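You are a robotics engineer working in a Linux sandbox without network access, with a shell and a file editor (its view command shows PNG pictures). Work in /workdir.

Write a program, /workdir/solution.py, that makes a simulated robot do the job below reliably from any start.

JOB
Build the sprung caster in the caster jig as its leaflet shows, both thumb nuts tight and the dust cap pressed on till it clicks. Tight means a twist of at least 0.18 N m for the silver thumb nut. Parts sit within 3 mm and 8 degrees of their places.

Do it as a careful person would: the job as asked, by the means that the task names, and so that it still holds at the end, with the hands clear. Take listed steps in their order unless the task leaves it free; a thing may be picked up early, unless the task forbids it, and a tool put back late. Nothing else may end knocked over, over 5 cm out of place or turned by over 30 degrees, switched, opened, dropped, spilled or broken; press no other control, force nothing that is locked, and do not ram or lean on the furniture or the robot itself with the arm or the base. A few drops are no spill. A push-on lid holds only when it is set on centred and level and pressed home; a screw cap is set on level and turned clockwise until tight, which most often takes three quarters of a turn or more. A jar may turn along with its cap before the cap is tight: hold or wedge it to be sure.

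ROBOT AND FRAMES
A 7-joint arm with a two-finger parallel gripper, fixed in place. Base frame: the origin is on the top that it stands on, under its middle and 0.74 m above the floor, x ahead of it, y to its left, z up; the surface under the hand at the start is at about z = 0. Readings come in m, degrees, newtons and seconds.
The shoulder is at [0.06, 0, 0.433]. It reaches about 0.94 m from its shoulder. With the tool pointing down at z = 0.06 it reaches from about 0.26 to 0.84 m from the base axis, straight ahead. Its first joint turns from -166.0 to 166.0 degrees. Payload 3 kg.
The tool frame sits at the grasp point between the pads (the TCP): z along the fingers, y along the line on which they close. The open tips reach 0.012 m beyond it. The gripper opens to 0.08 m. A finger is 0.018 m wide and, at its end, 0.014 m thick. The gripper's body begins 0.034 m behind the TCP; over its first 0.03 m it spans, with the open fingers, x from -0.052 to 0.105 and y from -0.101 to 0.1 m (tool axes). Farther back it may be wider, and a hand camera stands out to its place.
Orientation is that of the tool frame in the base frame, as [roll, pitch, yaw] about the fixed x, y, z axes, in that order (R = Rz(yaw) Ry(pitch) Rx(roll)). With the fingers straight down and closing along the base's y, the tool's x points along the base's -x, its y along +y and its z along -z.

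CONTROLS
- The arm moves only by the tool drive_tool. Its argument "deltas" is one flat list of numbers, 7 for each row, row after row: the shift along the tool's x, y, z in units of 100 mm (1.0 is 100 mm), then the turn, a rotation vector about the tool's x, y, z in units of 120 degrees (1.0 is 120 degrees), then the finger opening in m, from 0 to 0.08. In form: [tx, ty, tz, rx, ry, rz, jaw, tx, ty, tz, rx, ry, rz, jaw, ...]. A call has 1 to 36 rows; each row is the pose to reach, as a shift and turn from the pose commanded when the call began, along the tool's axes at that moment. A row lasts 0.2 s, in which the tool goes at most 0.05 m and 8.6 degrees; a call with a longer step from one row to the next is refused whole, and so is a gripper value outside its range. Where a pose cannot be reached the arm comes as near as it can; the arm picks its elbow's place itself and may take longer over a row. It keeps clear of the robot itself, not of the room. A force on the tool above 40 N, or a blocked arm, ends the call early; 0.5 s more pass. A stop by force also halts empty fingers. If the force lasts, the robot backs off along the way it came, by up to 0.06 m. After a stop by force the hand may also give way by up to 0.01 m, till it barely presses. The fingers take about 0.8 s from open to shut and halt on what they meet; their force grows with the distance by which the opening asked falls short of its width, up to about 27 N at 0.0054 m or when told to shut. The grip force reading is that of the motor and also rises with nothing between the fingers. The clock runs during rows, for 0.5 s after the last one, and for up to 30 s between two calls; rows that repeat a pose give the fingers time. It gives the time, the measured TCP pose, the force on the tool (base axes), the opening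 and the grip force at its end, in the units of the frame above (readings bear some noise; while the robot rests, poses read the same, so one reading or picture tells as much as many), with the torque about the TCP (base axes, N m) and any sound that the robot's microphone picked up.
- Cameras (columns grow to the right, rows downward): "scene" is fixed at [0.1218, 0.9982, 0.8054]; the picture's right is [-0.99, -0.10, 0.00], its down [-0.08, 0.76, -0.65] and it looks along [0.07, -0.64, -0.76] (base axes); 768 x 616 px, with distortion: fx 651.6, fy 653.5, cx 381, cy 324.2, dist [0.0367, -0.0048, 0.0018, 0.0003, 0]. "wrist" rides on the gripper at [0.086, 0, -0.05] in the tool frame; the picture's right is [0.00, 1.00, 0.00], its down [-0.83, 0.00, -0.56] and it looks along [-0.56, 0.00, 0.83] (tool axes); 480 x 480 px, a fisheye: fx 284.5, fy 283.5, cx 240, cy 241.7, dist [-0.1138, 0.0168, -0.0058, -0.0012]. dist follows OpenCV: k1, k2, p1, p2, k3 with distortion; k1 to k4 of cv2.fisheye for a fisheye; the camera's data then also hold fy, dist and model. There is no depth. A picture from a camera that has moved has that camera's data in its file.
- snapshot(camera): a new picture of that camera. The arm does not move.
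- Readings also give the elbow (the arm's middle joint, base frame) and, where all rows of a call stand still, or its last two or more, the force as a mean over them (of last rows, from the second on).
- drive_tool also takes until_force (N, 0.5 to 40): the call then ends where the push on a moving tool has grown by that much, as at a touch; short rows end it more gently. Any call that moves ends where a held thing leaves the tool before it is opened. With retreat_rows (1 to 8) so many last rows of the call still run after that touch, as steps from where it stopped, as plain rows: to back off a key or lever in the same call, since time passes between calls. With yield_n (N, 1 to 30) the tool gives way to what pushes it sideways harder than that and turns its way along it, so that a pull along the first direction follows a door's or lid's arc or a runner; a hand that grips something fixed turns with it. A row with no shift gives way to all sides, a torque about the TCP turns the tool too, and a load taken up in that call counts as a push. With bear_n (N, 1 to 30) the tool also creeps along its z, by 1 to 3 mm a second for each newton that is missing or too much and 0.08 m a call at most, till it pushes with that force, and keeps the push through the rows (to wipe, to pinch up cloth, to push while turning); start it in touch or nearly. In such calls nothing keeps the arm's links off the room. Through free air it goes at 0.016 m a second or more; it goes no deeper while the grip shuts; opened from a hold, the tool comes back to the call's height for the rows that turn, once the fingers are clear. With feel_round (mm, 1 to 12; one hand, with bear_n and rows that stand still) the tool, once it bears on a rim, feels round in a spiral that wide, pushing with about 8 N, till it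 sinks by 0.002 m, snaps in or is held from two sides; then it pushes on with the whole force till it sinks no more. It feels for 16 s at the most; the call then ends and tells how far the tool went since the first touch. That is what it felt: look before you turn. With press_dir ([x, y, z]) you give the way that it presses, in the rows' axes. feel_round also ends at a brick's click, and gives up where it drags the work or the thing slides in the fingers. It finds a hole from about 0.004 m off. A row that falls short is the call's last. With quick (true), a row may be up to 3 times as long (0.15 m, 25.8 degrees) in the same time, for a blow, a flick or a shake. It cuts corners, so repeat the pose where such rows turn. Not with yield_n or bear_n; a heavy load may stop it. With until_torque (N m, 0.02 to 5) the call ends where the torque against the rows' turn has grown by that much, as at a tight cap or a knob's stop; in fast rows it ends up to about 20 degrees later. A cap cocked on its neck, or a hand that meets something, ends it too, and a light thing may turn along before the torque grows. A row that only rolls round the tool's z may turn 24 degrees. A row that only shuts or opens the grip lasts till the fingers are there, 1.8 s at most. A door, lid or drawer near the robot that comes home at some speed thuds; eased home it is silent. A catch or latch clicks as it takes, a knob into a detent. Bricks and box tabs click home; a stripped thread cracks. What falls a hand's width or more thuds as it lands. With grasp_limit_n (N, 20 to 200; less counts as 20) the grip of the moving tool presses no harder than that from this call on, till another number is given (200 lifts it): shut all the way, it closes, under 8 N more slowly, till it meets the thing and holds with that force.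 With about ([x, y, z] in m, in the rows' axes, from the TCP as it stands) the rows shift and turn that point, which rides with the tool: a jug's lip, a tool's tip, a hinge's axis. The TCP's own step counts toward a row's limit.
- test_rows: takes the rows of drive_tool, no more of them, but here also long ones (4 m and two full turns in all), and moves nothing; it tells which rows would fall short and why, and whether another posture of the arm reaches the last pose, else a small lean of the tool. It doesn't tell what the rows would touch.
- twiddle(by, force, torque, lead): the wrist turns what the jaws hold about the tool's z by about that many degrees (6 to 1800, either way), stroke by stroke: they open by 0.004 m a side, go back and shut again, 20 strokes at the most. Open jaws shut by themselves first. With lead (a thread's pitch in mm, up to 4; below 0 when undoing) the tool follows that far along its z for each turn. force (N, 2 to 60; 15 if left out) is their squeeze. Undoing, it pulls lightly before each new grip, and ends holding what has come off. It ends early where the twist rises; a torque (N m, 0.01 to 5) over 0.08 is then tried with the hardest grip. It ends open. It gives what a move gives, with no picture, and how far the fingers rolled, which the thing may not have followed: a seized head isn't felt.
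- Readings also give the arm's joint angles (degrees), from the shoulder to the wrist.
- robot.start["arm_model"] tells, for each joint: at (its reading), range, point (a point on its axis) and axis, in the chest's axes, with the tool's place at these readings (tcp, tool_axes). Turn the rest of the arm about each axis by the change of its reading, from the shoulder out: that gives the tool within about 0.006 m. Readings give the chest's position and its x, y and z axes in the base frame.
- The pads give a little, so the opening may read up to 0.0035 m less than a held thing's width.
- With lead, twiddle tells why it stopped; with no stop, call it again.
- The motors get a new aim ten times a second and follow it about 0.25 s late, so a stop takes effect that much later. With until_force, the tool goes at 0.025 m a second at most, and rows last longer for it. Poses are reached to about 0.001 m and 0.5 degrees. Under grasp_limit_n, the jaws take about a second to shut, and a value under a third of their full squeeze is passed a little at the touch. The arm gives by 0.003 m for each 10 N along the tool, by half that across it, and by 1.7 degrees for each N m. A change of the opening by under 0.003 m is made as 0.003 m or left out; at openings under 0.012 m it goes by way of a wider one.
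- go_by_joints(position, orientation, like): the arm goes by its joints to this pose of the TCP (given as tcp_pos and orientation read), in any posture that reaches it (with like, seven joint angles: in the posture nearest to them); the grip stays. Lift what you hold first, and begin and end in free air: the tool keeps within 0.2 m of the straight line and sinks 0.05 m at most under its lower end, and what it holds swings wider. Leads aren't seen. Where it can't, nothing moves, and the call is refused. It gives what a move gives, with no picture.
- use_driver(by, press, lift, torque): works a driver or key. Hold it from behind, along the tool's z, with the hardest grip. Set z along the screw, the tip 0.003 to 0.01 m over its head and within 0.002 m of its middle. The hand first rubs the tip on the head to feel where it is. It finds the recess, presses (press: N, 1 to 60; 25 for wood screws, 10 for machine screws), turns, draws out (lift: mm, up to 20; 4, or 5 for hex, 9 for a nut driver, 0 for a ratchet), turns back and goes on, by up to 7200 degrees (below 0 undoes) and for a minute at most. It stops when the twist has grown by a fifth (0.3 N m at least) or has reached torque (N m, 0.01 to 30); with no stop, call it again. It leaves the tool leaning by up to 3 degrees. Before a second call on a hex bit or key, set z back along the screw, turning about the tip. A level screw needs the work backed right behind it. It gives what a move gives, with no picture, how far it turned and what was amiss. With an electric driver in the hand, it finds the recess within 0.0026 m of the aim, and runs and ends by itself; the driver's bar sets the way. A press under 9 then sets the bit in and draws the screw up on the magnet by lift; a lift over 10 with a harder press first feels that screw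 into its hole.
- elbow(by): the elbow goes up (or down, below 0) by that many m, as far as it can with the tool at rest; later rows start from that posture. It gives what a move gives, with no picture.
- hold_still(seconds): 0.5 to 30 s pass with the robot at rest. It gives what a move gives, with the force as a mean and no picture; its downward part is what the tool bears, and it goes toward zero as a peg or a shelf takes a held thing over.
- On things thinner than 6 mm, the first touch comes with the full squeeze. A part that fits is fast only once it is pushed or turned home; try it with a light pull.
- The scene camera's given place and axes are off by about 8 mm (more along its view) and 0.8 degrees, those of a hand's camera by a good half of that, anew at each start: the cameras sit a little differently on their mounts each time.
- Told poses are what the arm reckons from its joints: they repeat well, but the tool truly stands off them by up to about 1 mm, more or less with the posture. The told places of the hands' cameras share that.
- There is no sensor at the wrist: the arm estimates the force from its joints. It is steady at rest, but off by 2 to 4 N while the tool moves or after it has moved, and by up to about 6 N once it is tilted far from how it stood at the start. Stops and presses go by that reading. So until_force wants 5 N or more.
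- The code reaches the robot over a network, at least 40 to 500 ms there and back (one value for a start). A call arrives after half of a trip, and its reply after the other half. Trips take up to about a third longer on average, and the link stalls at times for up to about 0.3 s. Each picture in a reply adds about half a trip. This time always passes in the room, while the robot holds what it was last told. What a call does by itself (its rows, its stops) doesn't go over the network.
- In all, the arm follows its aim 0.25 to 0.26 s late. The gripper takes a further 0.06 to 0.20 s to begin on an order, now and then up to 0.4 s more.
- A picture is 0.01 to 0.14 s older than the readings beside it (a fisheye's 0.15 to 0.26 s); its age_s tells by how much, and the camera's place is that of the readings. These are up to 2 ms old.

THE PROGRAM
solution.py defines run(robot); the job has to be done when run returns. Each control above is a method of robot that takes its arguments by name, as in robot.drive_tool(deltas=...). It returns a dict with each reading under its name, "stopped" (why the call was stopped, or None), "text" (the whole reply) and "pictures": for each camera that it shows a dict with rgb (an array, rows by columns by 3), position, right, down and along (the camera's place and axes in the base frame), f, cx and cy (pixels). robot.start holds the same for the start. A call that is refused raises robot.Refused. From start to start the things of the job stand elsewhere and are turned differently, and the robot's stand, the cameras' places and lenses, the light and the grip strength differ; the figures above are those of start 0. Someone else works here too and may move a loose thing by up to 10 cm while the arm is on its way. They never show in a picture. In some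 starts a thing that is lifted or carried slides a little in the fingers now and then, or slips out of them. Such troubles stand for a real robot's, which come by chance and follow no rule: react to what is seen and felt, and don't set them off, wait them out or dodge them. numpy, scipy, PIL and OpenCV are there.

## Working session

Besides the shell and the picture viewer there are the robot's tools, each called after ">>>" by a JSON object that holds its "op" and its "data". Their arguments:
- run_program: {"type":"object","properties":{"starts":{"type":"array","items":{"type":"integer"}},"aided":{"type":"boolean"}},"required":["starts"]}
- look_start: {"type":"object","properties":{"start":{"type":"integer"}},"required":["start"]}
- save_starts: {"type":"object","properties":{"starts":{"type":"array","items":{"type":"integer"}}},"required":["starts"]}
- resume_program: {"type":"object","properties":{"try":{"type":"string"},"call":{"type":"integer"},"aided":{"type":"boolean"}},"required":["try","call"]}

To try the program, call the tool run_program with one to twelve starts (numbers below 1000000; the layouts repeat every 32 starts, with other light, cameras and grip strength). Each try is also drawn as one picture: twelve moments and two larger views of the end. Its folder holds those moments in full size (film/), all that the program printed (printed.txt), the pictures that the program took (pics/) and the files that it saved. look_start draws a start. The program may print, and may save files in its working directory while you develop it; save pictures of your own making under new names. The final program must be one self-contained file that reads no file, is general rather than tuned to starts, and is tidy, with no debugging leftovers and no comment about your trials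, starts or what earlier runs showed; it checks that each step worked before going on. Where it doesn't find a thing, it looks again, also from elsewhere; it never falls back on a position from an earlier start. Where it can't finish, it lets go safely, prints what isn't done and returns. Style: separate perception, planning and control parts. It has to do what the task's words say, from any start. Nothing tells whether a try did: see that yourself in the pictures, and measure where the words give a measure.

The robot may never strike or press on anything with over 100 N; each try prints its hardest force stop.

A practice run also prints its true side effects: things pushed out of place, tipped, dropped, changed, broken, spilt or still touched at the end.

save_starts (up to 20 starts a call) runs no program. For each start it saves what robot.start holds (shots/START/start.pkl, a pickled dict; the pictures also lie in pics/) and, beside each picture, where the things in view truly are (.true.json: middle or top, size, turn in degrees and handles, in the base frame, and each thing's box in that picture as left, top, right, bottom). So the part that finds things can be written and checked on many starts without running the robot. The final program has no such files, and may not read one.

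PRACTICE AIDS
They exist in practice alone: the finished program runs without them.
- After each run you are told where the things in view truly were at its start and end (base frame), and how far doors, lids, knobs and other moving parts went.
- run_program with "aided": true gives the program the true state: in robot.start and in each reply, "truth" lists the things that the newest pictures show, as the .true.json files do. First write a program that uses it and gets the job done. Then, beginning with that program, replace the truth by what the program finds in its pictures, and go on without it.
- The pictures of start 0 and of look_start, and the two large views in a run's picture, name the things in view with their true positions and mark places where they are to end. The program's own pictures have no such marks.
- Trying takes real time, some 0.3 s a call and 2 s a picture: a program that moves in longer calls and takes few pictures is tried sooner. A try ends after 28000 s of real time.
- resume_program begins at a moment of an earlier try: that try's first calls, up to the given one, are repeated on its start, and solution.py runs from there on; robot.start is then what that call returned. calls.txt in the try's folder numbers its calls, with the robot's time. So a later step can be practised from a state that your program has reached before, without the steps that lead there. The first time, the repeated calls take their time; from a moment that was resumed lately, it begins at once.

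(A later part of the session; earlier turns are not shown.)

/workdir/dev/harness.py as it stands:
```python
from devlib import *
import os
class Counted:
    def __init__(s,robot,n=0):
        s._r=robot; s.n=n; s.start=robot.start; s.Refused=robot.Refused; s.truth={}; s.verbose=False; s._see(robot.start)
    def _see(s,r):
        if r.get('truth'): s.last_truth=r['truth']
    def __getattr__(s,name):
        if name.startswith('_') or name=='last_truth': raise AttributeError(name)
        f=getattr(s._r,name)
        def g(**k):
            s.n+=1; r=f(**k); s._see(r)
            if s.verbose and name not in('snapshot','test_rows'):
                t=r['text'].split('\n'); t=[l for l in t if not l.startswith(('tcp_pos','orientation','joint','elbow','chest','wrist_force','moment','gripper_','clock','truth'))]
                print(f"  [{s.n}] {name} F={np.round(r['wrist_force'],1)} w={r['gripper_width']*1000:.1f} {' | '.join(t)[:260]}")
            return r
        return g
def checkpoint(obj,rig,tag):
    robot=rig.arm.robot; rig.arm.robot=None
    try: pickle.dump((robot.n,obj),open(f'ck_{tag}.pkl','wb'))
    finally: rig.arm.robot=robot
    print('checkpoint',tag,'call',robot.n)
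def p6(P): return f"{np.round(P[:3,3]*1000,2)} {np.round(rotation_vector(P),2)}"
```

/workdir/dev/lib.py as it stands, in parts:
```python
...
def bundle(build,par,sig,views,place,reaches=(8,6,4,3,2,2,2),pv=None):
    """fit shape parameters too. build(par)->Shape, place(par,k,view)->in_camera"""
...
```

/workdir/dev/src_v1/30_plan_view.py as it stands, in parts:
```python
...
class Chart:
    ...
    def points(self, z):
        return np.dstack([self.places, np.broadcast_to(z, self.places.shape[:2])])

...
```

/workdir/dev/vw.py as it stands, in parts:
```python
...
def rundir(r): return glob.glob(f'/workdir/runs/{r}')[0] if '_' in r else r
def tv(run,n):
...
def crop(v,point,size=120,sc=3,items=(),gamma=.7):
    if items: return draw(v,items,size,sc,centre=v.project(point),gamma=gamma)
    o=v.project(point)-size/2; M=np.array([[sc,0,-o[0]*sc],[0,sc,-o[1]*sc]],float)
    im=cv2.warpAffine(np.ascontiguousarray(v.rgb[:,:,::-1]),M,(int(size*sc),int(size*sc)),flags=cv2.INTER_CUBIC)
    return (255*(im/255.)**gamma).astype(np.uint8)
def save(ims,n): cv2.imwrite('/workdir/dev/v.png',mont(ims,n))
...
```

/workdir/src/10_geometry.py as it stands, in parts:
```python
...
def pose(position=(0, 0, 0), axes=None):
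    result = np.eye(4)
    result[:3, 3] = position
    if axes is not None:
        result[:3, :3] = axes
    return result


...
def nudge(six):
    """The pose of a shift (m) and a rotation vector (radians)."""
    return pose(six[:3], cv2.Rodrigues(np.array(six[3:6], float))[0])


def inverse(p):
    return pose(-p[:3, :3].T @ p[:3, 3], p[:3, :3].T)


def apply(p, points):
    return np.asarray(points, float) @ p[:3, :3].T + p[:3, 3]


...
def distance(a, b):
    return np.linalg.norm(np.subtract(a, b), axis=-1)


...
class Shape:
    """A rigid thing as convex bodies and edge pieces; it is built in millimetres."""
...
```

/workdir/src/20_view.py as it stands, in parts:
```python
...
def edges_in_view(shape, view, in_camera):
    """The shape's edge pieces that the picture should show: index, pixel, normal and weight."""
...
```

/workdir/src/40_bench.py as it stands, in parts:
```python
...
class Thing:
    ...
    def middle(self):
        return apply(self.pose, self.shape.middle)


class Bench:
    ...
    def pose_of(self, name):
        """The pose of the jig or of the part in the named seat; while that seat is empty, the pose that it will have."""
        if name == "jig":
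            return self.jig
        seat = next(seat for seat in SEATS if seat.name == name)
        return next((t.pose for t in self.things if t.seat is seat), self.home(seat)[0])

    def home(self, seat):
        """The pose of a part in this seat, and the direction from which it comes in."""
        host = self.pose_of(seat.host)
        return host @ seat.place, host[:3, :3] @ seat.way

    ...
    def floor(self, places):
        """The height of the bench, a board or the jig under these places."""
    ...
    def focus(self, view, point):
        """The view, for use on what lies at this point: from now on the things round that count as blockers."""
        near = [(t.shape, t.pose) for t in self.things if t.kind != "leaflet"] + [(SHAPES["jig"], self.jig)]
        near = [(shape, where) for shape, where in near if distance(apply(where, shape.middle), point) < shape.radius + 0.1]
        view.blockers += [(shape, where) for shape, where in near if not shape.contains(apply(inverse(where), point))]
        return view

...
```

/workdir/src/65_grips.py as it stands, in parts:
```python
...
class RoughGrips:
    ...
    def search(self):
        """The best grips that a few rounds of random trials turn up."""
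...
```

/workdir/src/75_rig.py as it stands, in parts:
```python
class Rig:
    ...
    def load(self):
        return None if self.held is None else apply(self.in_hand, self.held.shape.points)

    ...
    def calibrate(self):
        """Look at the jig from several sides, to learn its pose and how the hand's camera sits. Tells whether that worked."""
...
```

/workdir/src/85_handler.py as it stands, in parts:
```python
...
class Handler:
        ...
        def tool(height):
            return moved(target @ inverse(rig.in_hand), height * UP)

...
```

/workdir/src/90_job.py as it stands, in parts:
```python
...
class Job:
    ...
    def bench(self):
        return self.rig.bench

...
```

```bash
cd /workdir/dev; W=200 ./lg 038_start145 '===== dust cap' 24; python - <<'E'
from vw import *
ims=[]
for run,ns,seatname in (('038_start138',(514,522,525,528),'barrel'),('038_start145',(462,468,471,474),'dust cap')):
    for n in ns:
        try: v=tv(run,n)
        except Exception as e: print(n,e); continue
        seat=next(s for s in SEATS if s.name==seatname); H=v.bench.home(seat)[0]
        ims.append(crop(v,H[:3,3],180,2))
save(ims,4)
E
ls /workdir/runs/038_start145/v4*
```

```text
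[446 t772] ===== dust cap real 1087 cpu 83
[449 t775] track_board narrow board v449 True d[0.1 0.1 -0.] r[-0. 0. 0.2] 
[449 t775] track cap v449 True d[0.7 0.3 0.] r[-0.1 -0. 0.1] s0.80 
[449 t775] inspect cap v449 d[0.7 0.6 0.] r[-0.1 -0. 0.3] at [356.2 113.4 25.6] tilt 90 steady True s0.8 
[452 t778] track cap v449,452 True d[-0. 0. -0.3] r[-0.1 -0. 0.1] s0.72 
[455 t783] track cap v449,452,455 True d[0.1 -0.1 0.4] r[-0. -0. 0.1] s0.72 
[457 t786] track_in_hand v457 d[-0.2 -0.8 -0.] r[0. -0. 0.9] s0.61 
[457 t786] grasp cap True style ('across', 90, 3) w30.6 twist 83 lean 0 (9s)
[462 t792] _look_at_load v462 d[0.9 -0.1 -0.] r[0. 12.1 -0.] s0.77 
[462 t792] track_assembly v462 d[2.9 -1. 0.] r[0. 0. -1.8] s0.60 
[464 t797] drive force@9 F[0.4 -3.3 1.4] w30.4 {'until_force': 8.0}  
[464 t797] push dust cap False gap 6.6 short 0 twist 41 F[0.4 -3.3 1.4] 
[468 t801] _look_at_load v468 d[-0. 0.1 -0.6] r[-0. 2.8 -0.] s0.48 
[468 t801] track_assembly v468 d[-2.6 -0. 0.1] r[0. -0. 1.5] s0.68 
[472 t810] drive stopped in row 11: the force on the tool changed by as much as was ask F[-0.5 1.4 -0.8] w30.4 {'until_force': 8.0}  (18s)
[472 t810] push dust cap True gap 3.4 short 0 twist 42 F[-0.5 1.4 -0.8] (31s)
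[473 t814] drive stopped in row 13: the force on the tool changed by as much as was ask F[0.9 -2.8 -2.8] w30.4 {'until_force': 14}  (21s)
[475 t819] drive None F[2.3 -29.2 1.4] w30.8 {'until_force': 28} snap  (11s)
[479 t824] gap_in_seat dust cap v479 gap -0.6 d[0.1 0.6 -0.] r[-0. -0. 0.] s0.28 
[482 t829] gap_in_seat dust cap v479,482 gap -0.2 d[0.4 0.2 -0.2] r[-0. 0.1 -0.] s0.22 
[486 t836] gap_in_seat dust cap v479,482,486 gap -0.5 d[0.7 0.5 -0.1] r[-0. 0.1 -0.1] s0.25 
[502 t863] sightings cap  
[530 t907] sightings cap [(0.46, [533.0, 108.0, 13.0])] 
[536 t922] inspect cap None d[0. 0. 0.] r[0. 0. 0.] at [532.7 107.8 13.1] tilt 108 steady False sNone (11s)
471 [Errno 2] No such file or directory: '/workdir/runs/038_start145/v471.pkl'
474 [Errno 2] No such file or directory: '/workdir/runs/038_start145/v474.pkl'
/workdir/runs/038_start145/v400.pkl
/workdir/runs/038_start145/v403.pkl
/workdir/runs/038_start145/v406.pkl
/workdir/runs/038_start145/v409.pkl
/workdir/runs/038_start145/v411.pkl
/workdir/runs/038_start145/v416.pkl
/workdir/runs/038_start145/v422.pkl
/workdir/runs/038_start145/v425.pkl
/workdir/runs/038_start145/v428.pkl
/workdir/runs/038_start145/v431.pkl
/workdir/runs/038_start145/v433.pkl
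/workdir/runs/038_start145/v438.pkl
/workdir/runs/038_start145/v446.pkl
/workdir/runs/038_start145/v449.pkl
/workdir/runs/038_start145/v452.pkl
/workdir/runs/038_start145/v455.pkl
/workdir/runs/038_start145/v457.pkl
/workdir/runs/038_start145/v462.pkl
/workdir/runs/038_start145/v468.pkl
/workdir/runs/038_start145/v479.pkl
/workdir/runs/038_start145/v482.pkl
/workdir/runs/038_start145/v486.pkl
/workdir/runs/038_start145/v489.pkl
/workdir/runs/038_start145/v493.pkl
/workdir/runs/038_start145/v496.pkl
/workdir/runs/038_start145/v499.pkl
```

```bash
cd /workdir/dev; python - <<'E'
from vw import *
ims=[]
for run,ns,seatname in (('038_start138',(514,522,525,528),'barrel'),('038_start145',(462,479,482,486),'dust cap')):
    for n in ns:
        try: v=tv(run,n)
        except Exception as e: print(n,e); continue
        seat=next(s for s in SEATS if s.name==seatname); H=v.bench.home(seat)[0]
        ims.append(crop(v,H[:3,3],180,2))
save(ims,4)
E
```

```text
(no output)
```

View /workdir/dev/v.png

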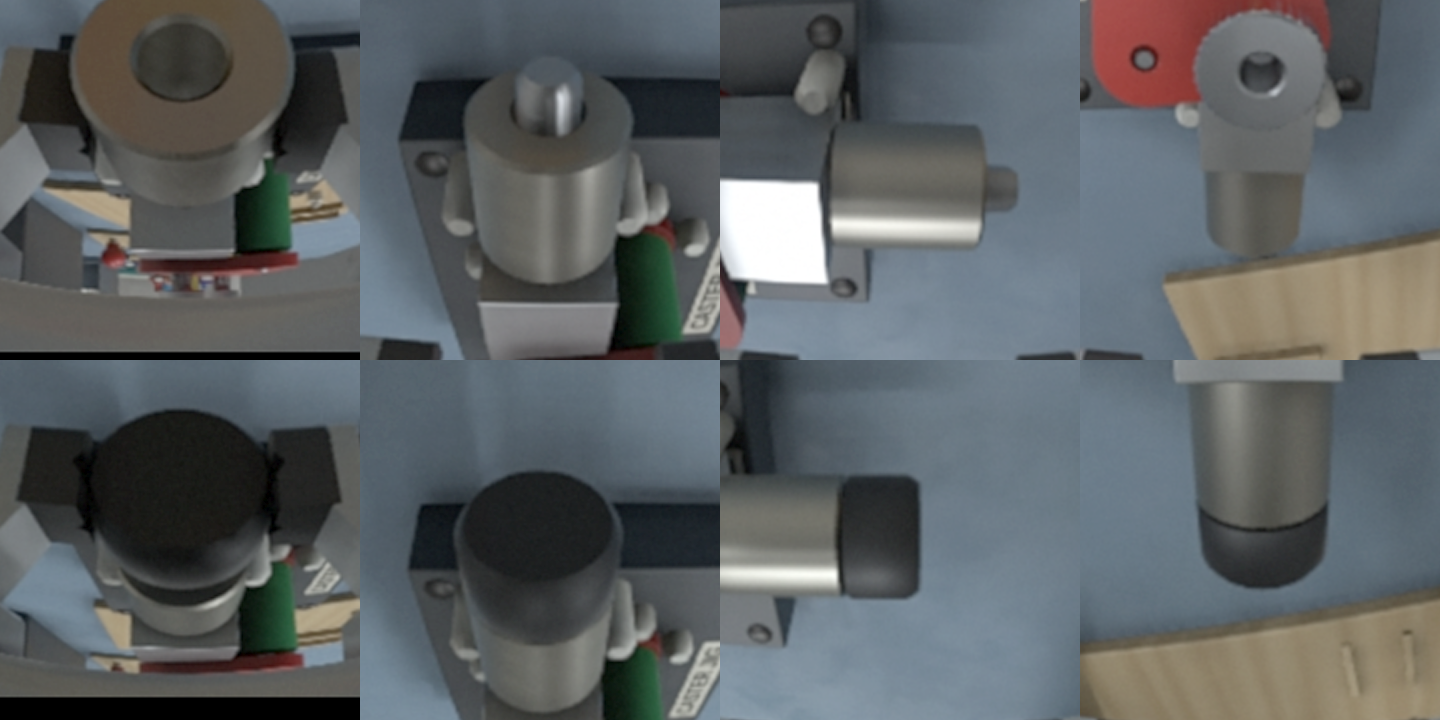

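```bash
cd /workdir/dev; python - <<'E'
from vw import *
ims=[]
for run,ns in (('038_start138',(243,262,310,389)),('038_start145',(266,285,293))):
    for n in ns:
        v=tv(run,n); b=v.bench
        L=b.pose_of('studded leg'); items=[(SHAPES['studded leg'],L)]
        if v.meta['held']: items.append((SHAPES['bumper'],v.tool@v.meta['in_hand']))
        ims.append(crop(v,apply(L,[.068,-.009,.05]),180,2.5,items))
save(ims,4)
E
```

```text
(no output)
```

View /workdir/dev/v.png

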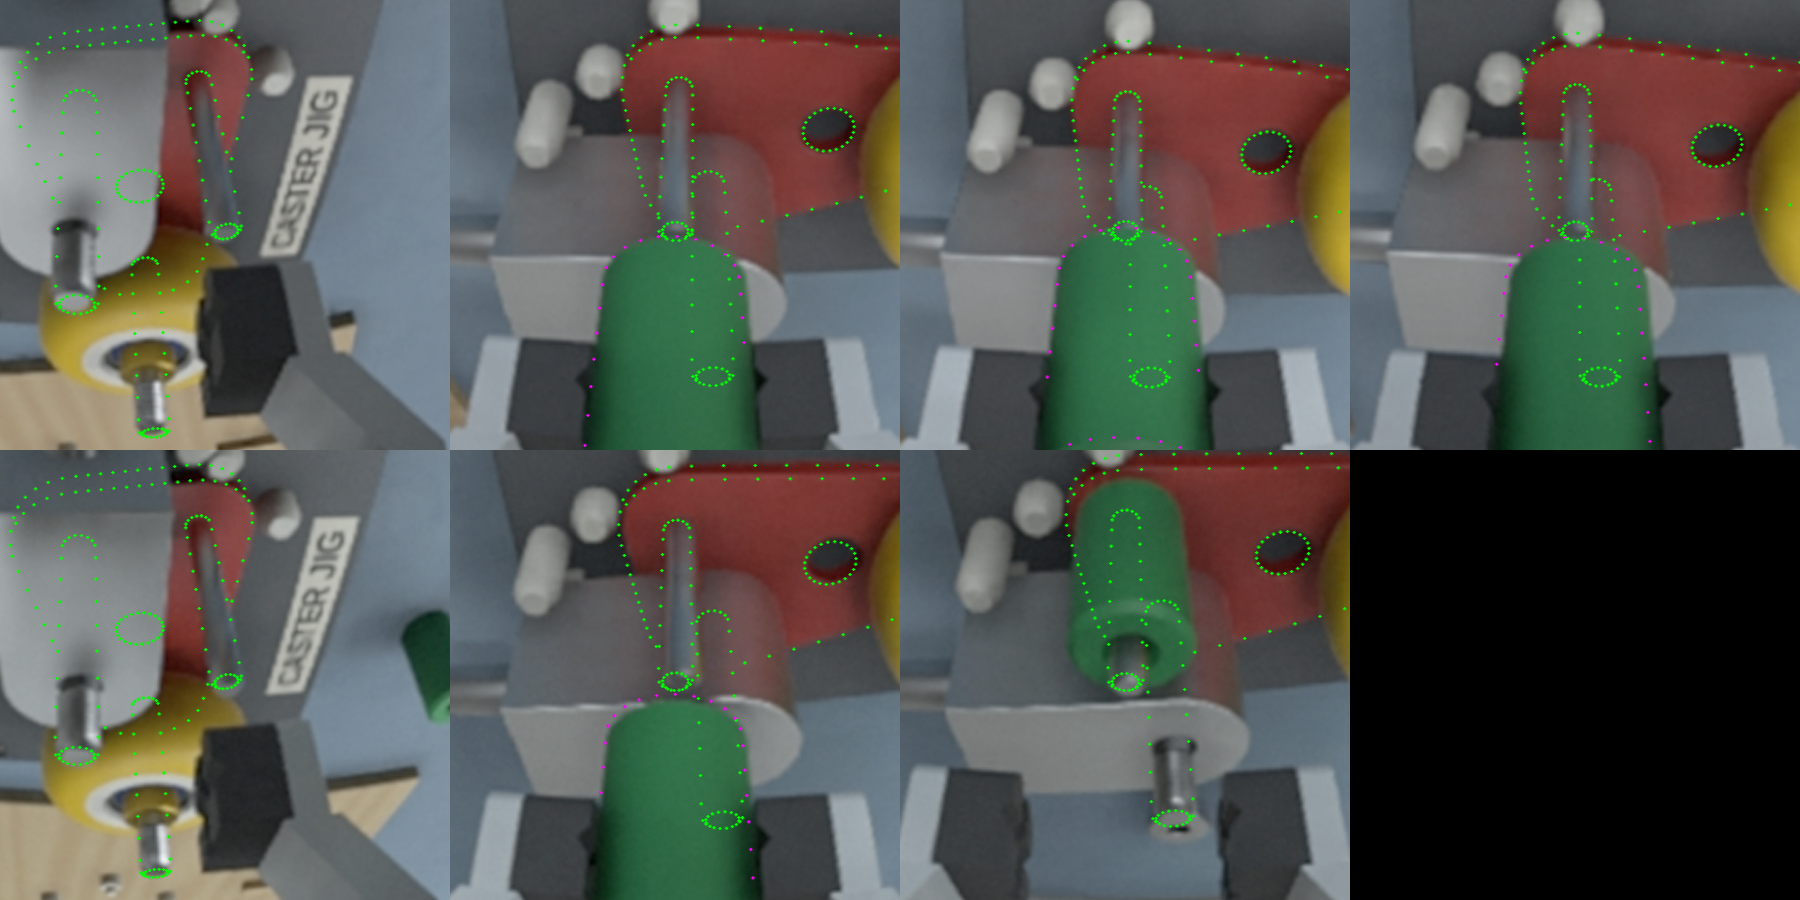

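```bash
cd /workdir/dev; python - <<'E'
from vw import *
ims=[]
run='038_start145'
v0=tv(run,462); ih=v0.meta['in_hand']; ih2=tv(run,468).meta['in_hand']
for n in (455,457,462,468):
    v=tv(run,n)
    for P in (ih,ih2):
        ims.append(crop(v,apply(v.tool,[0,0,0.005]),160,2.8,[(SHAPES['cap'],v.tool@P)],gamma=.5))
save(ims,4)
E
```

```text
(no output)
```

View /workdir/dev/v.png

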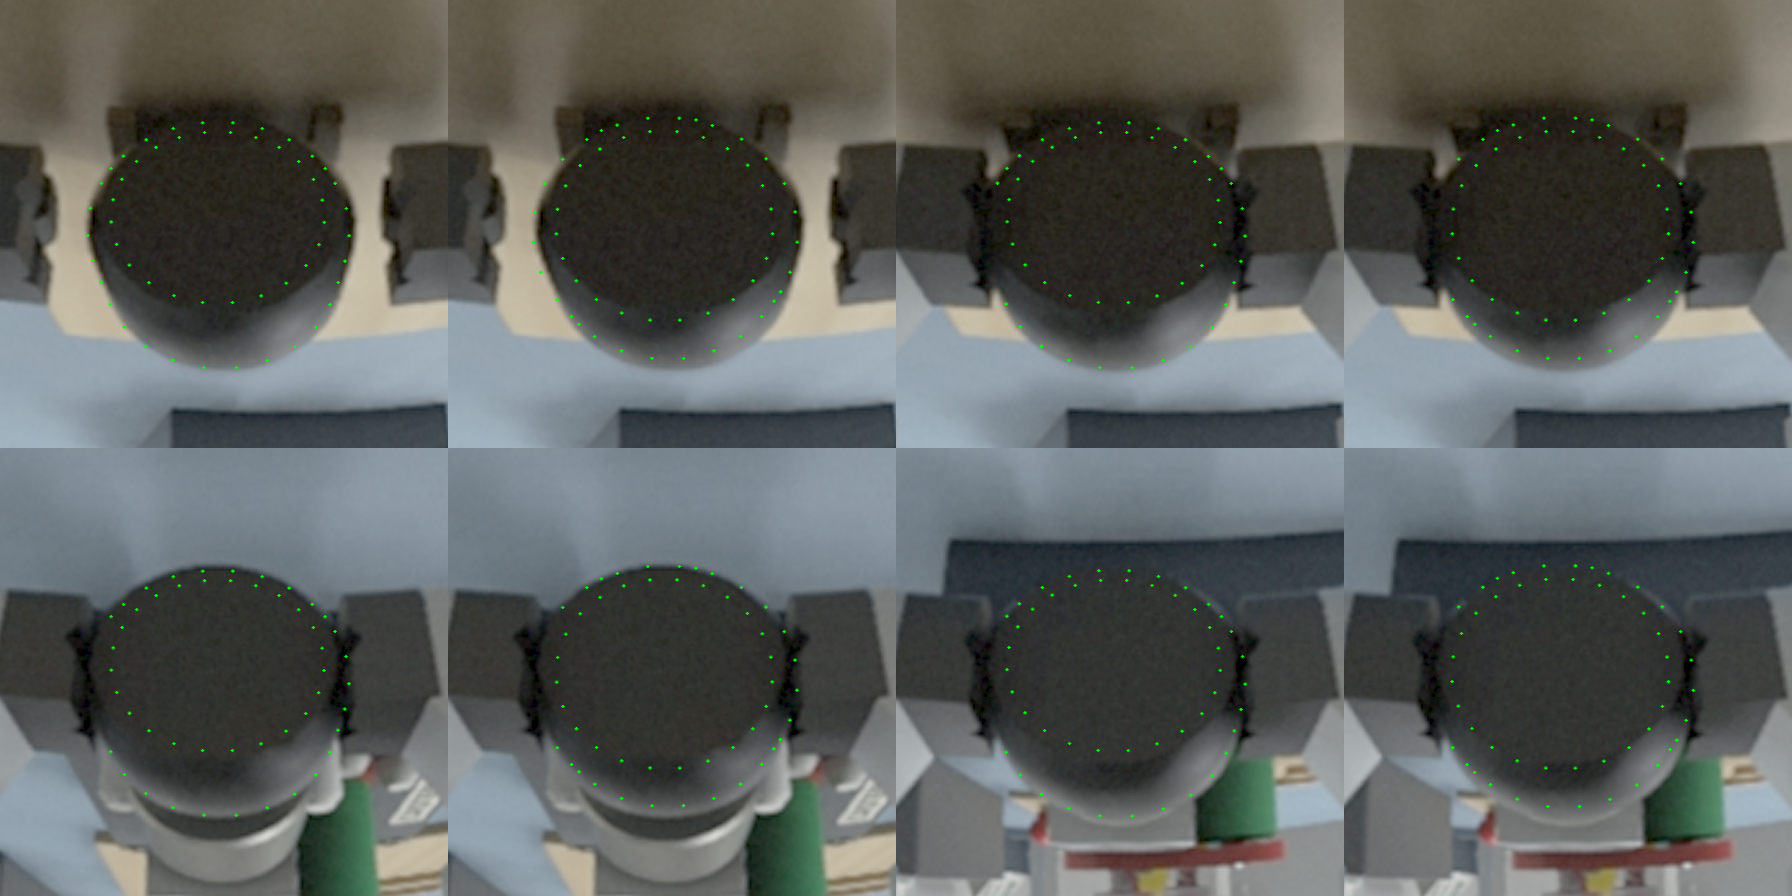

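```bash
cd /workdir/runs; grep -h -c . */log.txt | tr '\n' ' '; echo; python - <<'E'
import glob,re,numpy as np
for f in sorted(glob.glob('/workdir/runs/*/log.txt')):
    for l in open(f):
        if ('_look_at_load' in l or 'track_in_hand' in l) and ' d[' in l:
            d=np.array(re.search(r' d\[(.*?)\]',l).group(1).split(),float); r=np.array(re.search(r' r\[(.*?)\]',l).group(1).split(),float)
            if np.abs(d).max()>1.8 or np.abs(r).max()>3.5: print(f.split('/')[-2],re.sub(' +',' ',l.strip())[:150])
        if 'slipped' in l or 'left the' in l or 'thud' in l: print(f.split('/')[-2],re.sub(' +',' ',l.strip())[:200])
E
```

```text
31 31 27 226 63 220 173 246 91 97 89 95 42 6 38 32 9 19 303 302 
032_start37 [346 t712] track_in_hand v346 d[ 0. 0.1 -0.5] r[-0.1 -5. -0. ] s0.65 TRUE[-0.1 0.4 0.7] tilt 2
038_start145 [462 t792] _look_at_load v462 d[ 0.9 -0.1 -0. ] r[ 0. 12.1 -0. ] s0.77
```

```bash
cd /workdir/dev; python - <<'E'
from vw import *
ims=[]
for run,ns,c in (('038_start138',(424,428,449,453),None),('038_start145',(348,351,400,403),None)):
    for n in ns:
        v=tv(run,n); p=v.meta['point']
        P=pose([p[0],p[1],.008])
        P,s=fit(SHAPES['nut'],[v],P,(4,4,0,0,0,0),(5,4,3,2,2),slack=.2)
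        print(run,n,round(s,2),np.round(P[:3,3]*1000,1))
        ims.append(crop(v,P[:3,3],80,5.6,[(SHAPES['nut'],P)],gamma=.8))
save(ims,4)
E
```

```text
038_start138 424 0.63 [253.1 120.1   8. ]
038_start138 428 0.72 [254.5 119.    8. ]
038_start138 449 0.65 [335.5 292.    8. ]
038_start138 453 0.69 [336.6 291.6   8. ]
038_start145 348 0.62 [434. 365.   8.]
038_start145 351 0.57 [433.3 364.    8. ]
038_start145 400 0.63 [ 82.3 393.8   8. ]
038_start145 403 0.72 [ 83.3 393.7   8. ]
```

View /workdir/dev/v.png

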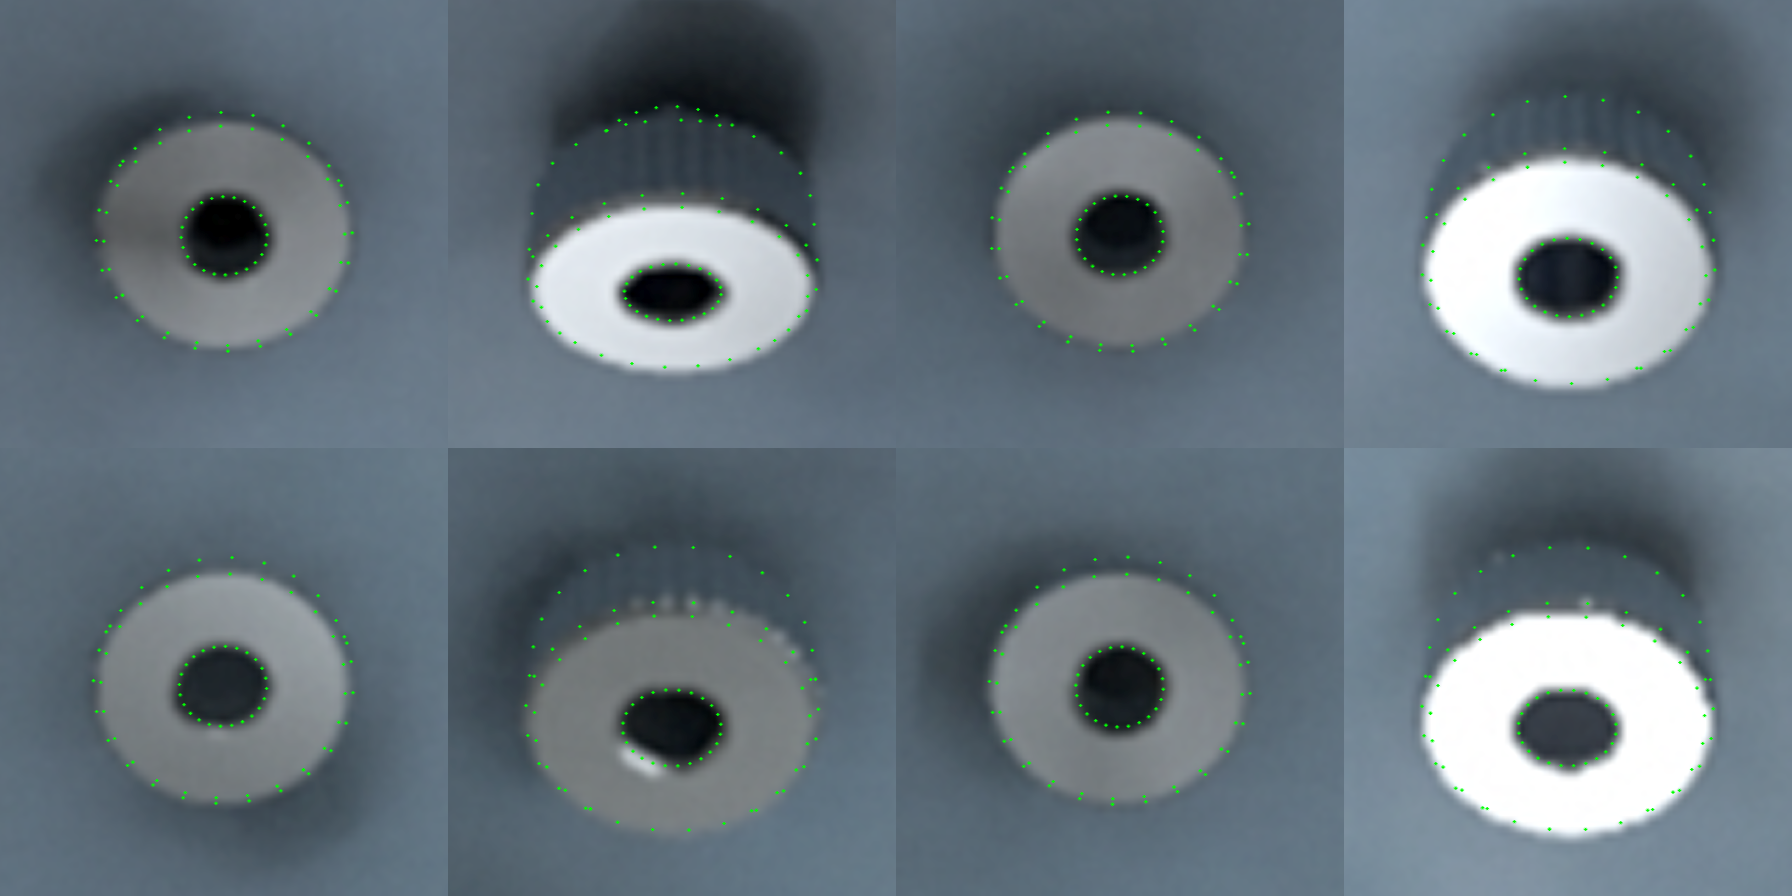

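```bash
cd /workdir/dev; cat > t_bias.py <<'E'
from vw import *
import re
def allviews(run):
    return [int(re.findall(r'v(\d+)\.pkl',f)[0]) for f in sorted(glob.glob(rundir(run)+'/v*.pkl'))]
for run in sys.argv[1:]:
    out={}
    for n in allviews(run):
        if n<46 or n>430: continue
        v=tv(run,n); b=v.bench
        held=v.meta['held']
        base=list(v.blockers)+([(SHAPES[held],v.tool@v.meta['in_hand'])] if held else [])
        others=[t for t in b.things if t.kind!='leaflet' and t is not getattr(v,'held',None)]
        J=b.jig
        items=[('jig',SHAPES['jig'],J,None)]+[(t.kind,t.shape,t.pose,t) for t in others if t.kind in KIT or (t.kind=='studded leg' and t.seat)]
        for name,S,P,me in items:
            if distance(apply(P,S.middle),v.eye)>0.2: continue
            v.blockers=base+[(t.shape,t.pose) for t in others if t is not me and distance(t.middle,apply(P,S.middle))<.2]
            if edges_in_view(S,v,inverse(v.pose)@P)[3].sum()<150: continue
            Q,s=fit(S,[v],P,(3,3,3,.01,.01,2),(4,3,2,2))
            if s>.5:
                d=apply(Q,S.middle)-apply(P,S.middle); h=v.eye[2]-P[2,3]
                out.setdefault(name,[]).append((h*1000,d[2]*1000))
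    for k,a in out.items():
        a=np.array(a); print(run,k,len(a),'dz med %.2f sd %.2f'%(np.median(a[:,1]),a[:,1].std()),' low views %.2f high views %.2f'%(np.median(a[a[:,0]<=np.median(a[:,0]),1]),np.median(a[a[:,0]>=np.median(a[:,0]),1])),'h',np.percentile(a[:,0],[0,50,100]).round())
E
python t_bias.py 038_start138 038_start145 032_start10 032_start45 032_start37 2>&1 | tail -30; ls ../runs | grep 03[2-3]
```

```text
038_start138 jig 32 dz med -0.05 sd 0.34  low views -0.11 high views -0.03 h [137. 166. 177.]
038_start138 wide board 11 dz med -1.59 sd 0.28  low views -1.40 high views -1.67 h [ 76. 126. 185.]
038_start138 studded leg 14 dz med -0.11 sd 0.17  low views -0.10 high views -0.15 h [124. 134. 149.]
038_start138 narrow board 3 dz med -1.96 sd 0.19  low views -1.79 high views -2.01 h [139. 183. 193.]
038_start145 jig 24 dz med 0.27 sd 0.27  low views 0.10 high views 0.32 h [113. 157. 192.]
038_start145 wide board 10 dz med -1.19 sd 0.25  low views -1.06 high views -1.38 h [ 70. 122. 181.]
038_start145 studded leg 13 dz med -0.19 sd 0.24  low views -0.14 high views -0.23 h [119. 128. 144.]
038_start145 narrow board 6 dz med -1.47 sd 0.20  low views -1.45 high views -1.55 h [121. 175. 189.]
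Traceback (most recent call last):
  File "/workdir/dev/t_bias.py", line 11, in <module>
    base=list(v.blockers)+([(SHAPES[held],v.tool@v.meta['in_hand'])] if held else [])
                                          ~~~~~~^~~~~~~~~~~~~~~~~~
ValueError: matmul: Input operand 1 does not have enough dimensions (has 0, gufunc core with signature (n?,k),(k,m?)->(n?,m?) requires 1)
032_start10
032_start37
032_start39
032_start44
032_start45
032_start48
032_start57
032_start60
033_start60
```

```bash
cd /workdir/dev; cat > t_bias2.py <<'E'
from vw import *
import re
def allviews(run):
    return [int(re.findall(r'v(\d+)\.pkl',f)[0]) for f in sorted(glob.glob(rundir(run)+'/v*.pkl'))]
for run in sys.argv[1:]:
    ns=allviews(run); last=tv(run,[n for n in ns if n>25][0]); corr=last.meta['corr']; J=last.bench.jig
    cal=[tv(run,n) for n in ns if n<25][1:]
    for v in cal: v.pose=v.told@corr
    for sl in (0,1.):
        Q,s=fit(SHAPES['jig'],cal,J,(3,3,3,1,1,2),(3,2,2),slack=sl); print(run,'cal views',len(cal),'slack',sl,p6(inverse(J)@Q),round(s,2))
    # free: camera + jig xyz yaw + jig scale
    def build(p): 
        S=Shape().add(SHAPES['jig'],np.eye(4)); c=np.array([0,0,.028]); S.points=(S.points-c)*[1+p[10],1+p[10],1+p[11]]+c; return S
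    def place(p,k,v): return inverse(v.pose@nudge(p[:6]))@J@nudge([*p[6:9],0,0,p[9]])
    p,sd=bundle(build,np.zeros(12),[.005]*3+[.02]*3+[.01,.01,.00015,.02,.02,.05],cal,place,(3,2,2,2))
    print(' cam',(p[:3]*1000).round(2),np.degrees(p[3:6]).round(2),'jig',(p[6:9]*1000).round(2),'scale',(p[10:]*100).round(2),'sd',(sd*1000).round(2))
E
python t_bias2.py 038_start138 038_start145 032_start10 032_start45 032_start37 032_start39 032_start44 032_start48 2>&1 | tail -40
```

```text
Traceback (most recent call last):
  File "/workdir/dev/t_bias2.py", line 10, in <module>
    Q,s=fit(SHAPES['jig'],cal,J,(3,3,3,1,1,2),(3,2,2),slack=sl); print(run,'cal views',len(cal),'slack',sl,p6(inverse(J)@Q),round(s,2))
                                                                                                           ^^
NameError: name 'p6' is not defined
```

```bash
cd /workdir/dev; sed -i 's/^from vw import \*/from vw import *\nfrom harness import p6/' t_bias2.py; python t_bias2.py 038_start138 038_start145 032_start10 032_start45 032_start37 032_start39 032_start44 032_start48 2>&1 | grep -v 'slack 0' | tail -40
```

```text
038_start138 cal views 7 slack 1.0 [-0.02  0.01 -0.25] [-0.06 -0.06 -0.02] 0.78
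rms per view [0.5  0.39 0.48 0.41 0.44 0.37 0.49]
 cam [ 0.05 -0.19 -2.04] [-0.15 -0.   -0.01] jig [ 0.12  0.18 -0.05] scale [1.23 0.7 ] sd [0.27 0.19 0.37 1.14 1.61 1.61 0.05 0.05 0.07 1.94 2.05 6.82]
038_start145 cal views 7 slack 1.0 [-0.02  0.01  0.02] [0.04 0.01 0.  ] 0.8
rms per view [0.49 0.35 0.36 0.37 0.41 0.4  0.4 ]
 cam [ 0.02 -0.02  0.13] [ 0.   -0.01  0.02] jig [-0.    0.   -0.03] scale [-0.06 -0.32] sd [0.25 0.16 0.31 1.01 1.5  1.43 0.03 0.03 0.07 1.75 1.8  5.96]
032_start10 cal views 7 slack 1.0 [-0.02  0.03 -0.09] [0.06 0.01 0.  ] 0.81
rms per view [0.47 0.43 0.4  0.43 0.4  0.42 0.39]
 cam [ 0.04 -0.09 -0.42] [-0.04 -0.01  0.01] jig [ 0.    0.   -0.02] scale [ 0.27 -0.25] sd [0.26 0.17 0.33 1.04 1.58 1.52 0.03 0.03 0.07 1.85 1.87 6.37]
032_start45 cal views 7 slack 1.0 [0.02 0.07 0.01] [ 0.16 -0.09  0.  ] 0.79
rms per view [0.52 0.35 0.34 0.37 0.41 0.51 0.42]
 cam [ 0.02  0.03 -0.04] [ 0.01 -0.01 -0.  ] jig [ 0.   -0.   -0.06] scale [0.03 0.73] sd [0.28 0.19 0.36 1.12 1.6  1.54 0.03 0.03 0.07 1.88 1.96 6.48]
032_start37 cal views 6 slack 1.0 [ 0.02  0.06 -0.14] [0.1  0.04 0.  ] 0.81
rms per view [0.45 0.48 0.4  0.33 0.37 0.41]
 cam [0.22 0.18 0.24] [ 0.07 -0.07  0.07] jig [ 0.04  0.04 -0.13] scale [-0.05 -0.25] sd [0.24 0.2  0.3  1.17 1.48 1.61 0.04 0.04 0.08 1.86 1.7  7.26]
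032_start39 cal views 7 slack 1.0 [-0.   -0.   -0.35] [-0.04  0.03 -0.02] 0.77
rms per view [0.5  0.46 0.44 0.43 0.62 0.4  0.43]
 cam [ 0.22 -0.05 -0.55] [-0.03 -0.09  0.1 ] jig [ 0.06  0.02 -0.15] scale [0.39 0.5 ] sd [0.28 0.18 0.35 1.12 1.7  1.69 0.04 0.04 0.07 2.06 1.99 7.26]
032_start44 cal views 7 slack 1.0 [-0.03  0.04 -0.11] [ 0.05  0.06 -0.  ] 0.82
rms per view [0.41 0.42 0.42 0.35 0.37 0.4  0.45]
 cam [-0.05  0.04 -0.78] [-0.    0.02 -0.02] jig [-0.03 -0.01 -0.15] scale [ 0.57 -0.56] sd [0.23 0.19 0.3  1.1  1.41 1.54 0.03 0.03 0.08 1.79 1.7  6.97]
032_start48 cal views 6 slack 1.0 [-0.01 -0.01 -0.08] [-0.05  0.03  0.  ] 0.84
rms per view [0.43 0.37 0.35 0.37 0.4  0.34]
 cam [ 0.06 -0.03  0.15] [-0.   -0.03  0.04] jig [ 0.02  0.03 -0.05] scale [-0.05 -1.  ] sd [0.26 0.19 0.34 1.15 1.59 1.5  0.03 0.03 0.07 1.82 1.91 6.75]
```

```bash
cd /workdir/runs; python - <<'E'
import glob,re,numpy as np,collections
for f in sorted(glob.glob('/workdir/runs/032*/log.txt')):
    D=collections.defaultdict(list)
    for l in open(f):
        m=re.search(r'TRUE\[(.*?)\]',l)
        if not m or 'take_stock' in l: continue
        t=np.array(m.group(1).split(),float)
        if np.abs(t).max()>4: continue
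        w=l.split(); k=w[2]
        if k=='track':
            kind=w[3]; nv=len(re.search(r' v([\d,]+)',l).group(1).split(','))
            if kind in('spacer','bearing','tube') : D['ring%d'%nv].append(t)
            if kind in('wheel','bumper','nut') and nv>2: D[kind].append(t)
        if k=='gap_in_seat' and re.search('spacer|bearing|tube|wheel',l): D['seat'].append(t)
    print(f.split('/')[-2],{k:np.mean(v,0).round(1).tolist() for k,v in D.items()})
E
```

```text
032_start10 {'ring1': [-1.3, 1.4, 0.2], 'ring2': [-1.1, 1.4, 1.0], 'ring3': [-1.0, 1.3, 1.0], 'seat': [-1.0, 1.3, 0.8], 'wheel': [-0.7, 0.9, 1.2], 'ring4': [-1.0, 1.5, 0.5], 'bumper': [-1.2, 1.8, 1.8], 'nut': [-1.3, 0.6, 1.1]}
032_start37 {'ring1': [0.0, 0.5, 0.2], 'ring2': [0.1, 0.6, 1.0], 'ring3': [0.0, 0.5, 1.1], 'seat': [0.8, 0.8, -0.4], 'wheel': [0.5, 0.2, 0.8], 'bumper': [-0.2, 0.9, 2.2], 'nut': [0.1, 0.3, 1.1]}
032_start39 {'ring1': [-0.2, -1.4, 0.2], 'ring2': [-0.1, -1.4, 1.3], 'ring3': [-0.3, -1.5, 1.5], 'seat': [0.2, -1.0, 0.9], 'wheel': [-0.5, -0.8, 1.4], 'bumper': [-0.1, -0.6, 2.4], 'nut': [0.2, -1.2, 1.2]}
032_start44 {'ring1': [-0.1, -0.7, 1.7], 'ring2': [-0.4, -0.7, 1.5], 'ring3': [-0.4, -0.8, 1.5], 'seat': [0.0, -0.1, 1.2], 'wheel': [-0.4, -0.3, 1.3]}
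032_start45 {'ring1': [0.2, -0.3, 0.3], 'ring2': [0.5, -0.5, 0.8], 'ring3': [0.5, -0.6, 1.0], 'seat': [0.8, -0.5, 0.4], 'wheel': [0.6, -0.2, 0.4]}
032_start48 {'ring1': [0.4, -0.4, 1.0], 'ring2': [0.4, -0.4, 0.9], 'ring3': [0.4, -0.4, 1.0], 'seat': [0.9, 0.1, 0.6], 'wheel': [0.3, -0.7, 0.6]}
032_start57 {'ring1': [0.7, 0.9, 1.4], 'ring2': [0.5, 1.0, 0.9], 'ring3': [0.5, 0.8, 1.0], 'seat': [0.7, 0.8, 0.9], 'wheel': [1.4, 0.7, 0.5]}
032_start60 {'ring1': [-0.1, -0.1, 0.0], 'ring3': [-0.4, 0.9, 0.1], 'ring4': [-0.4, 1.0, 0.0]}
```

```bash
cd /workdir/dev; cat > sets.py <<'E'
"""dev: multi-view sets of parts from traced runs, recalibrated with the present jig model"""
from vw import *
from harness import p6
import re,os
def allviews(run):
    return [int(re.findall(r'v(\d+)\.pkl',f)[0]) for f in sorted(glob.glob(rundir(run)+'/v*.pkl'))]
def recal(run):
    ns=allviews(run); J=tv(run,[n for n in ns if n>27][0]).bench.jig
    n0=int(re.search(r'\[(\d+) t\d+\] calibrate',open(rundir(run)+'/log.txt').read()).group(1))
    cal=[v for v in (tv(run,n) for n in ns if n<=n0) if v.meta['jig'] is not None]
    return calibrate(cal,J)
def sets(run,corr):
    out=[]
    L=open(rundir(run)+'/log.txt').read().splitlines()
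    for i,l in enumerate(L):
        m=re.search(r'\] track (.*?) v([\d,]+) True',l)
        if m and i+1<len(L) and 'track_in_hand' in L[i+1]:
            kind=m.group(1); ns=list(map(int,m.group(2).split(','))); nxt=int(re.search(r' v(\d+)',L[i+1]).group(1))
            vs=[tv(run,n) for n in ns]; w=tv(run,nxt)
            t=min([t for t in w.bench.things if t.kind==kind],key=lambda t:distance(t.middle,w.tool[:3,3]))
            for v in vs: v.pose=v.told@corr; w.bench.focus(v,t.middle)
            out.append((kind,t.pose,vs,w.bench.floor(t.middle[:2])))
    return out
RUNS=['038_start138','038_start145','032_start10','032_start45','032_start37','032_start39','032_start44','032_start48','032_start57']
E
cat > t_bias3.py <<'E'
from sets import *
S=SHAPES['jig']; p0=S.points.copy(); c=np.array([0,0,.028])
for sc in (1.0,1.005):
    S.points=(p0-c)*sc+c; R={}
    for run in RUNS:
        corr,J,s=recal(run); D={}
        for kind,P,vs,fl in sets(run,corr):
            if kind in('spacer','bearing','tube','wheel','nut','bumper'):
                Q,s=fit(SHAPES[kind],vs,P,(2,2,3,.01,.01,.01),(4,3,2,2),slack=.3)
                D.setdefault(kind,[]).append(Q[2,3]*1000); R.setdefault(kind,[]).append(Q[2,3]*1000)
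    print(sc,{k:(round(np.median(v),2),round(np.std(v),2),len(v)) for k,v in R.items()})
E
time python t_bias3.py; python - <<'E'
import json,glob
T=json.load(open(glob.glob('/workdir/shots/10/**/*wrist*.true.json',recursive=True)[0]))
T2=json.load(open(glob.glob('/workdir/shots/10/**/*scene*.true.json',recursive=True)[0]))
for t in (T2 if isinstance(T2,list) else T2['things']): print(t['name'],t.get('centre'),t.get('size'))
E
```

```text
1.0 {'spacer': (np.float64(21.18), np.float64(0.31), 14), 'bearing': (np.float64(20.53), np.float64(0.35), 18), 'tube': (np.float64(22.16), np.float64(0.29), 9), 'wheel': (np.float64(14.08), np.float64(0.31), 9), 'bumper': (np.float64(18.25), np.float64(0.35), 8), 'nut': (np.float64(6.83), np.float64(0.46), 12)}
1.005 {'spacer': (np.float64(21.69), np.float64(0.34), 14), 'bearing': (np.float64(21.07), np.float64(0.34), 18), 'tube': (np.float64(22.67), np.float64(0.28), 9), 'wheel': (np.float64(14.5), np.float64(0.27), 9), 'bumper': (np.float64(18.73), np.float64(0.34), 8), 'nut': (np.float64(7.28), np.float64(0.25), 12)}
studded fork leg [0.446, 0.293, 0.032] [0.098, 0.056, 0.063]
plain fork leg [0.316, -0.051, 0.021] [0.098, 0.056, 0.006]
gold axle spacer [0.678, 0.404, 0.022] [0.014, 0.014, 0.008]
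blue-sealed bearing [0.737, 0.366, 0.022] [0.021, 0.021, 0.007]
gold axle spacer [0.648, 0.358, 0.022] [0.014, 0.014, 0.008]
blue-sealed bearing [0.707, 0.32, 0.022] [0.021, 0.021, 0.007]
black crush tube [0.534, 0.328, 0.023] [0.013, 0.013, 0.01]
yellow urethane wheel [0.589, 0.115, 0.015] [0.057, 0.057, 0.03]
green bumper [0.485, 0.004, 0.02] [0.021, 0.021, 0.039]
fork crown [0.376, -0.085, 0.03] [0.04, 0.03, 0.104]
stem barrel [0.467, -0.082, 0.026] [0.031, 0.031, 0.036]
silver thumb nut [0.716, 0.163, 0.008] [0.025, 0.025, 0.016]
silver thumb nut [0.252, 0.119, 0.008] [0.025, 0.025, 0.016]
black dust cap [0.435, -0.132, 0.026] [0.031, 0.031, 0.018]
caster leaflet [0.707, -0.118, 0.133] [0.42, 0.193, 0.265]
narrow caster kitting board [0.375, -0.088, 0.012] [0.17, 0.23, 0.023]
real	0m59.229s
user	0m55.953s
sys	0m3.441s
```

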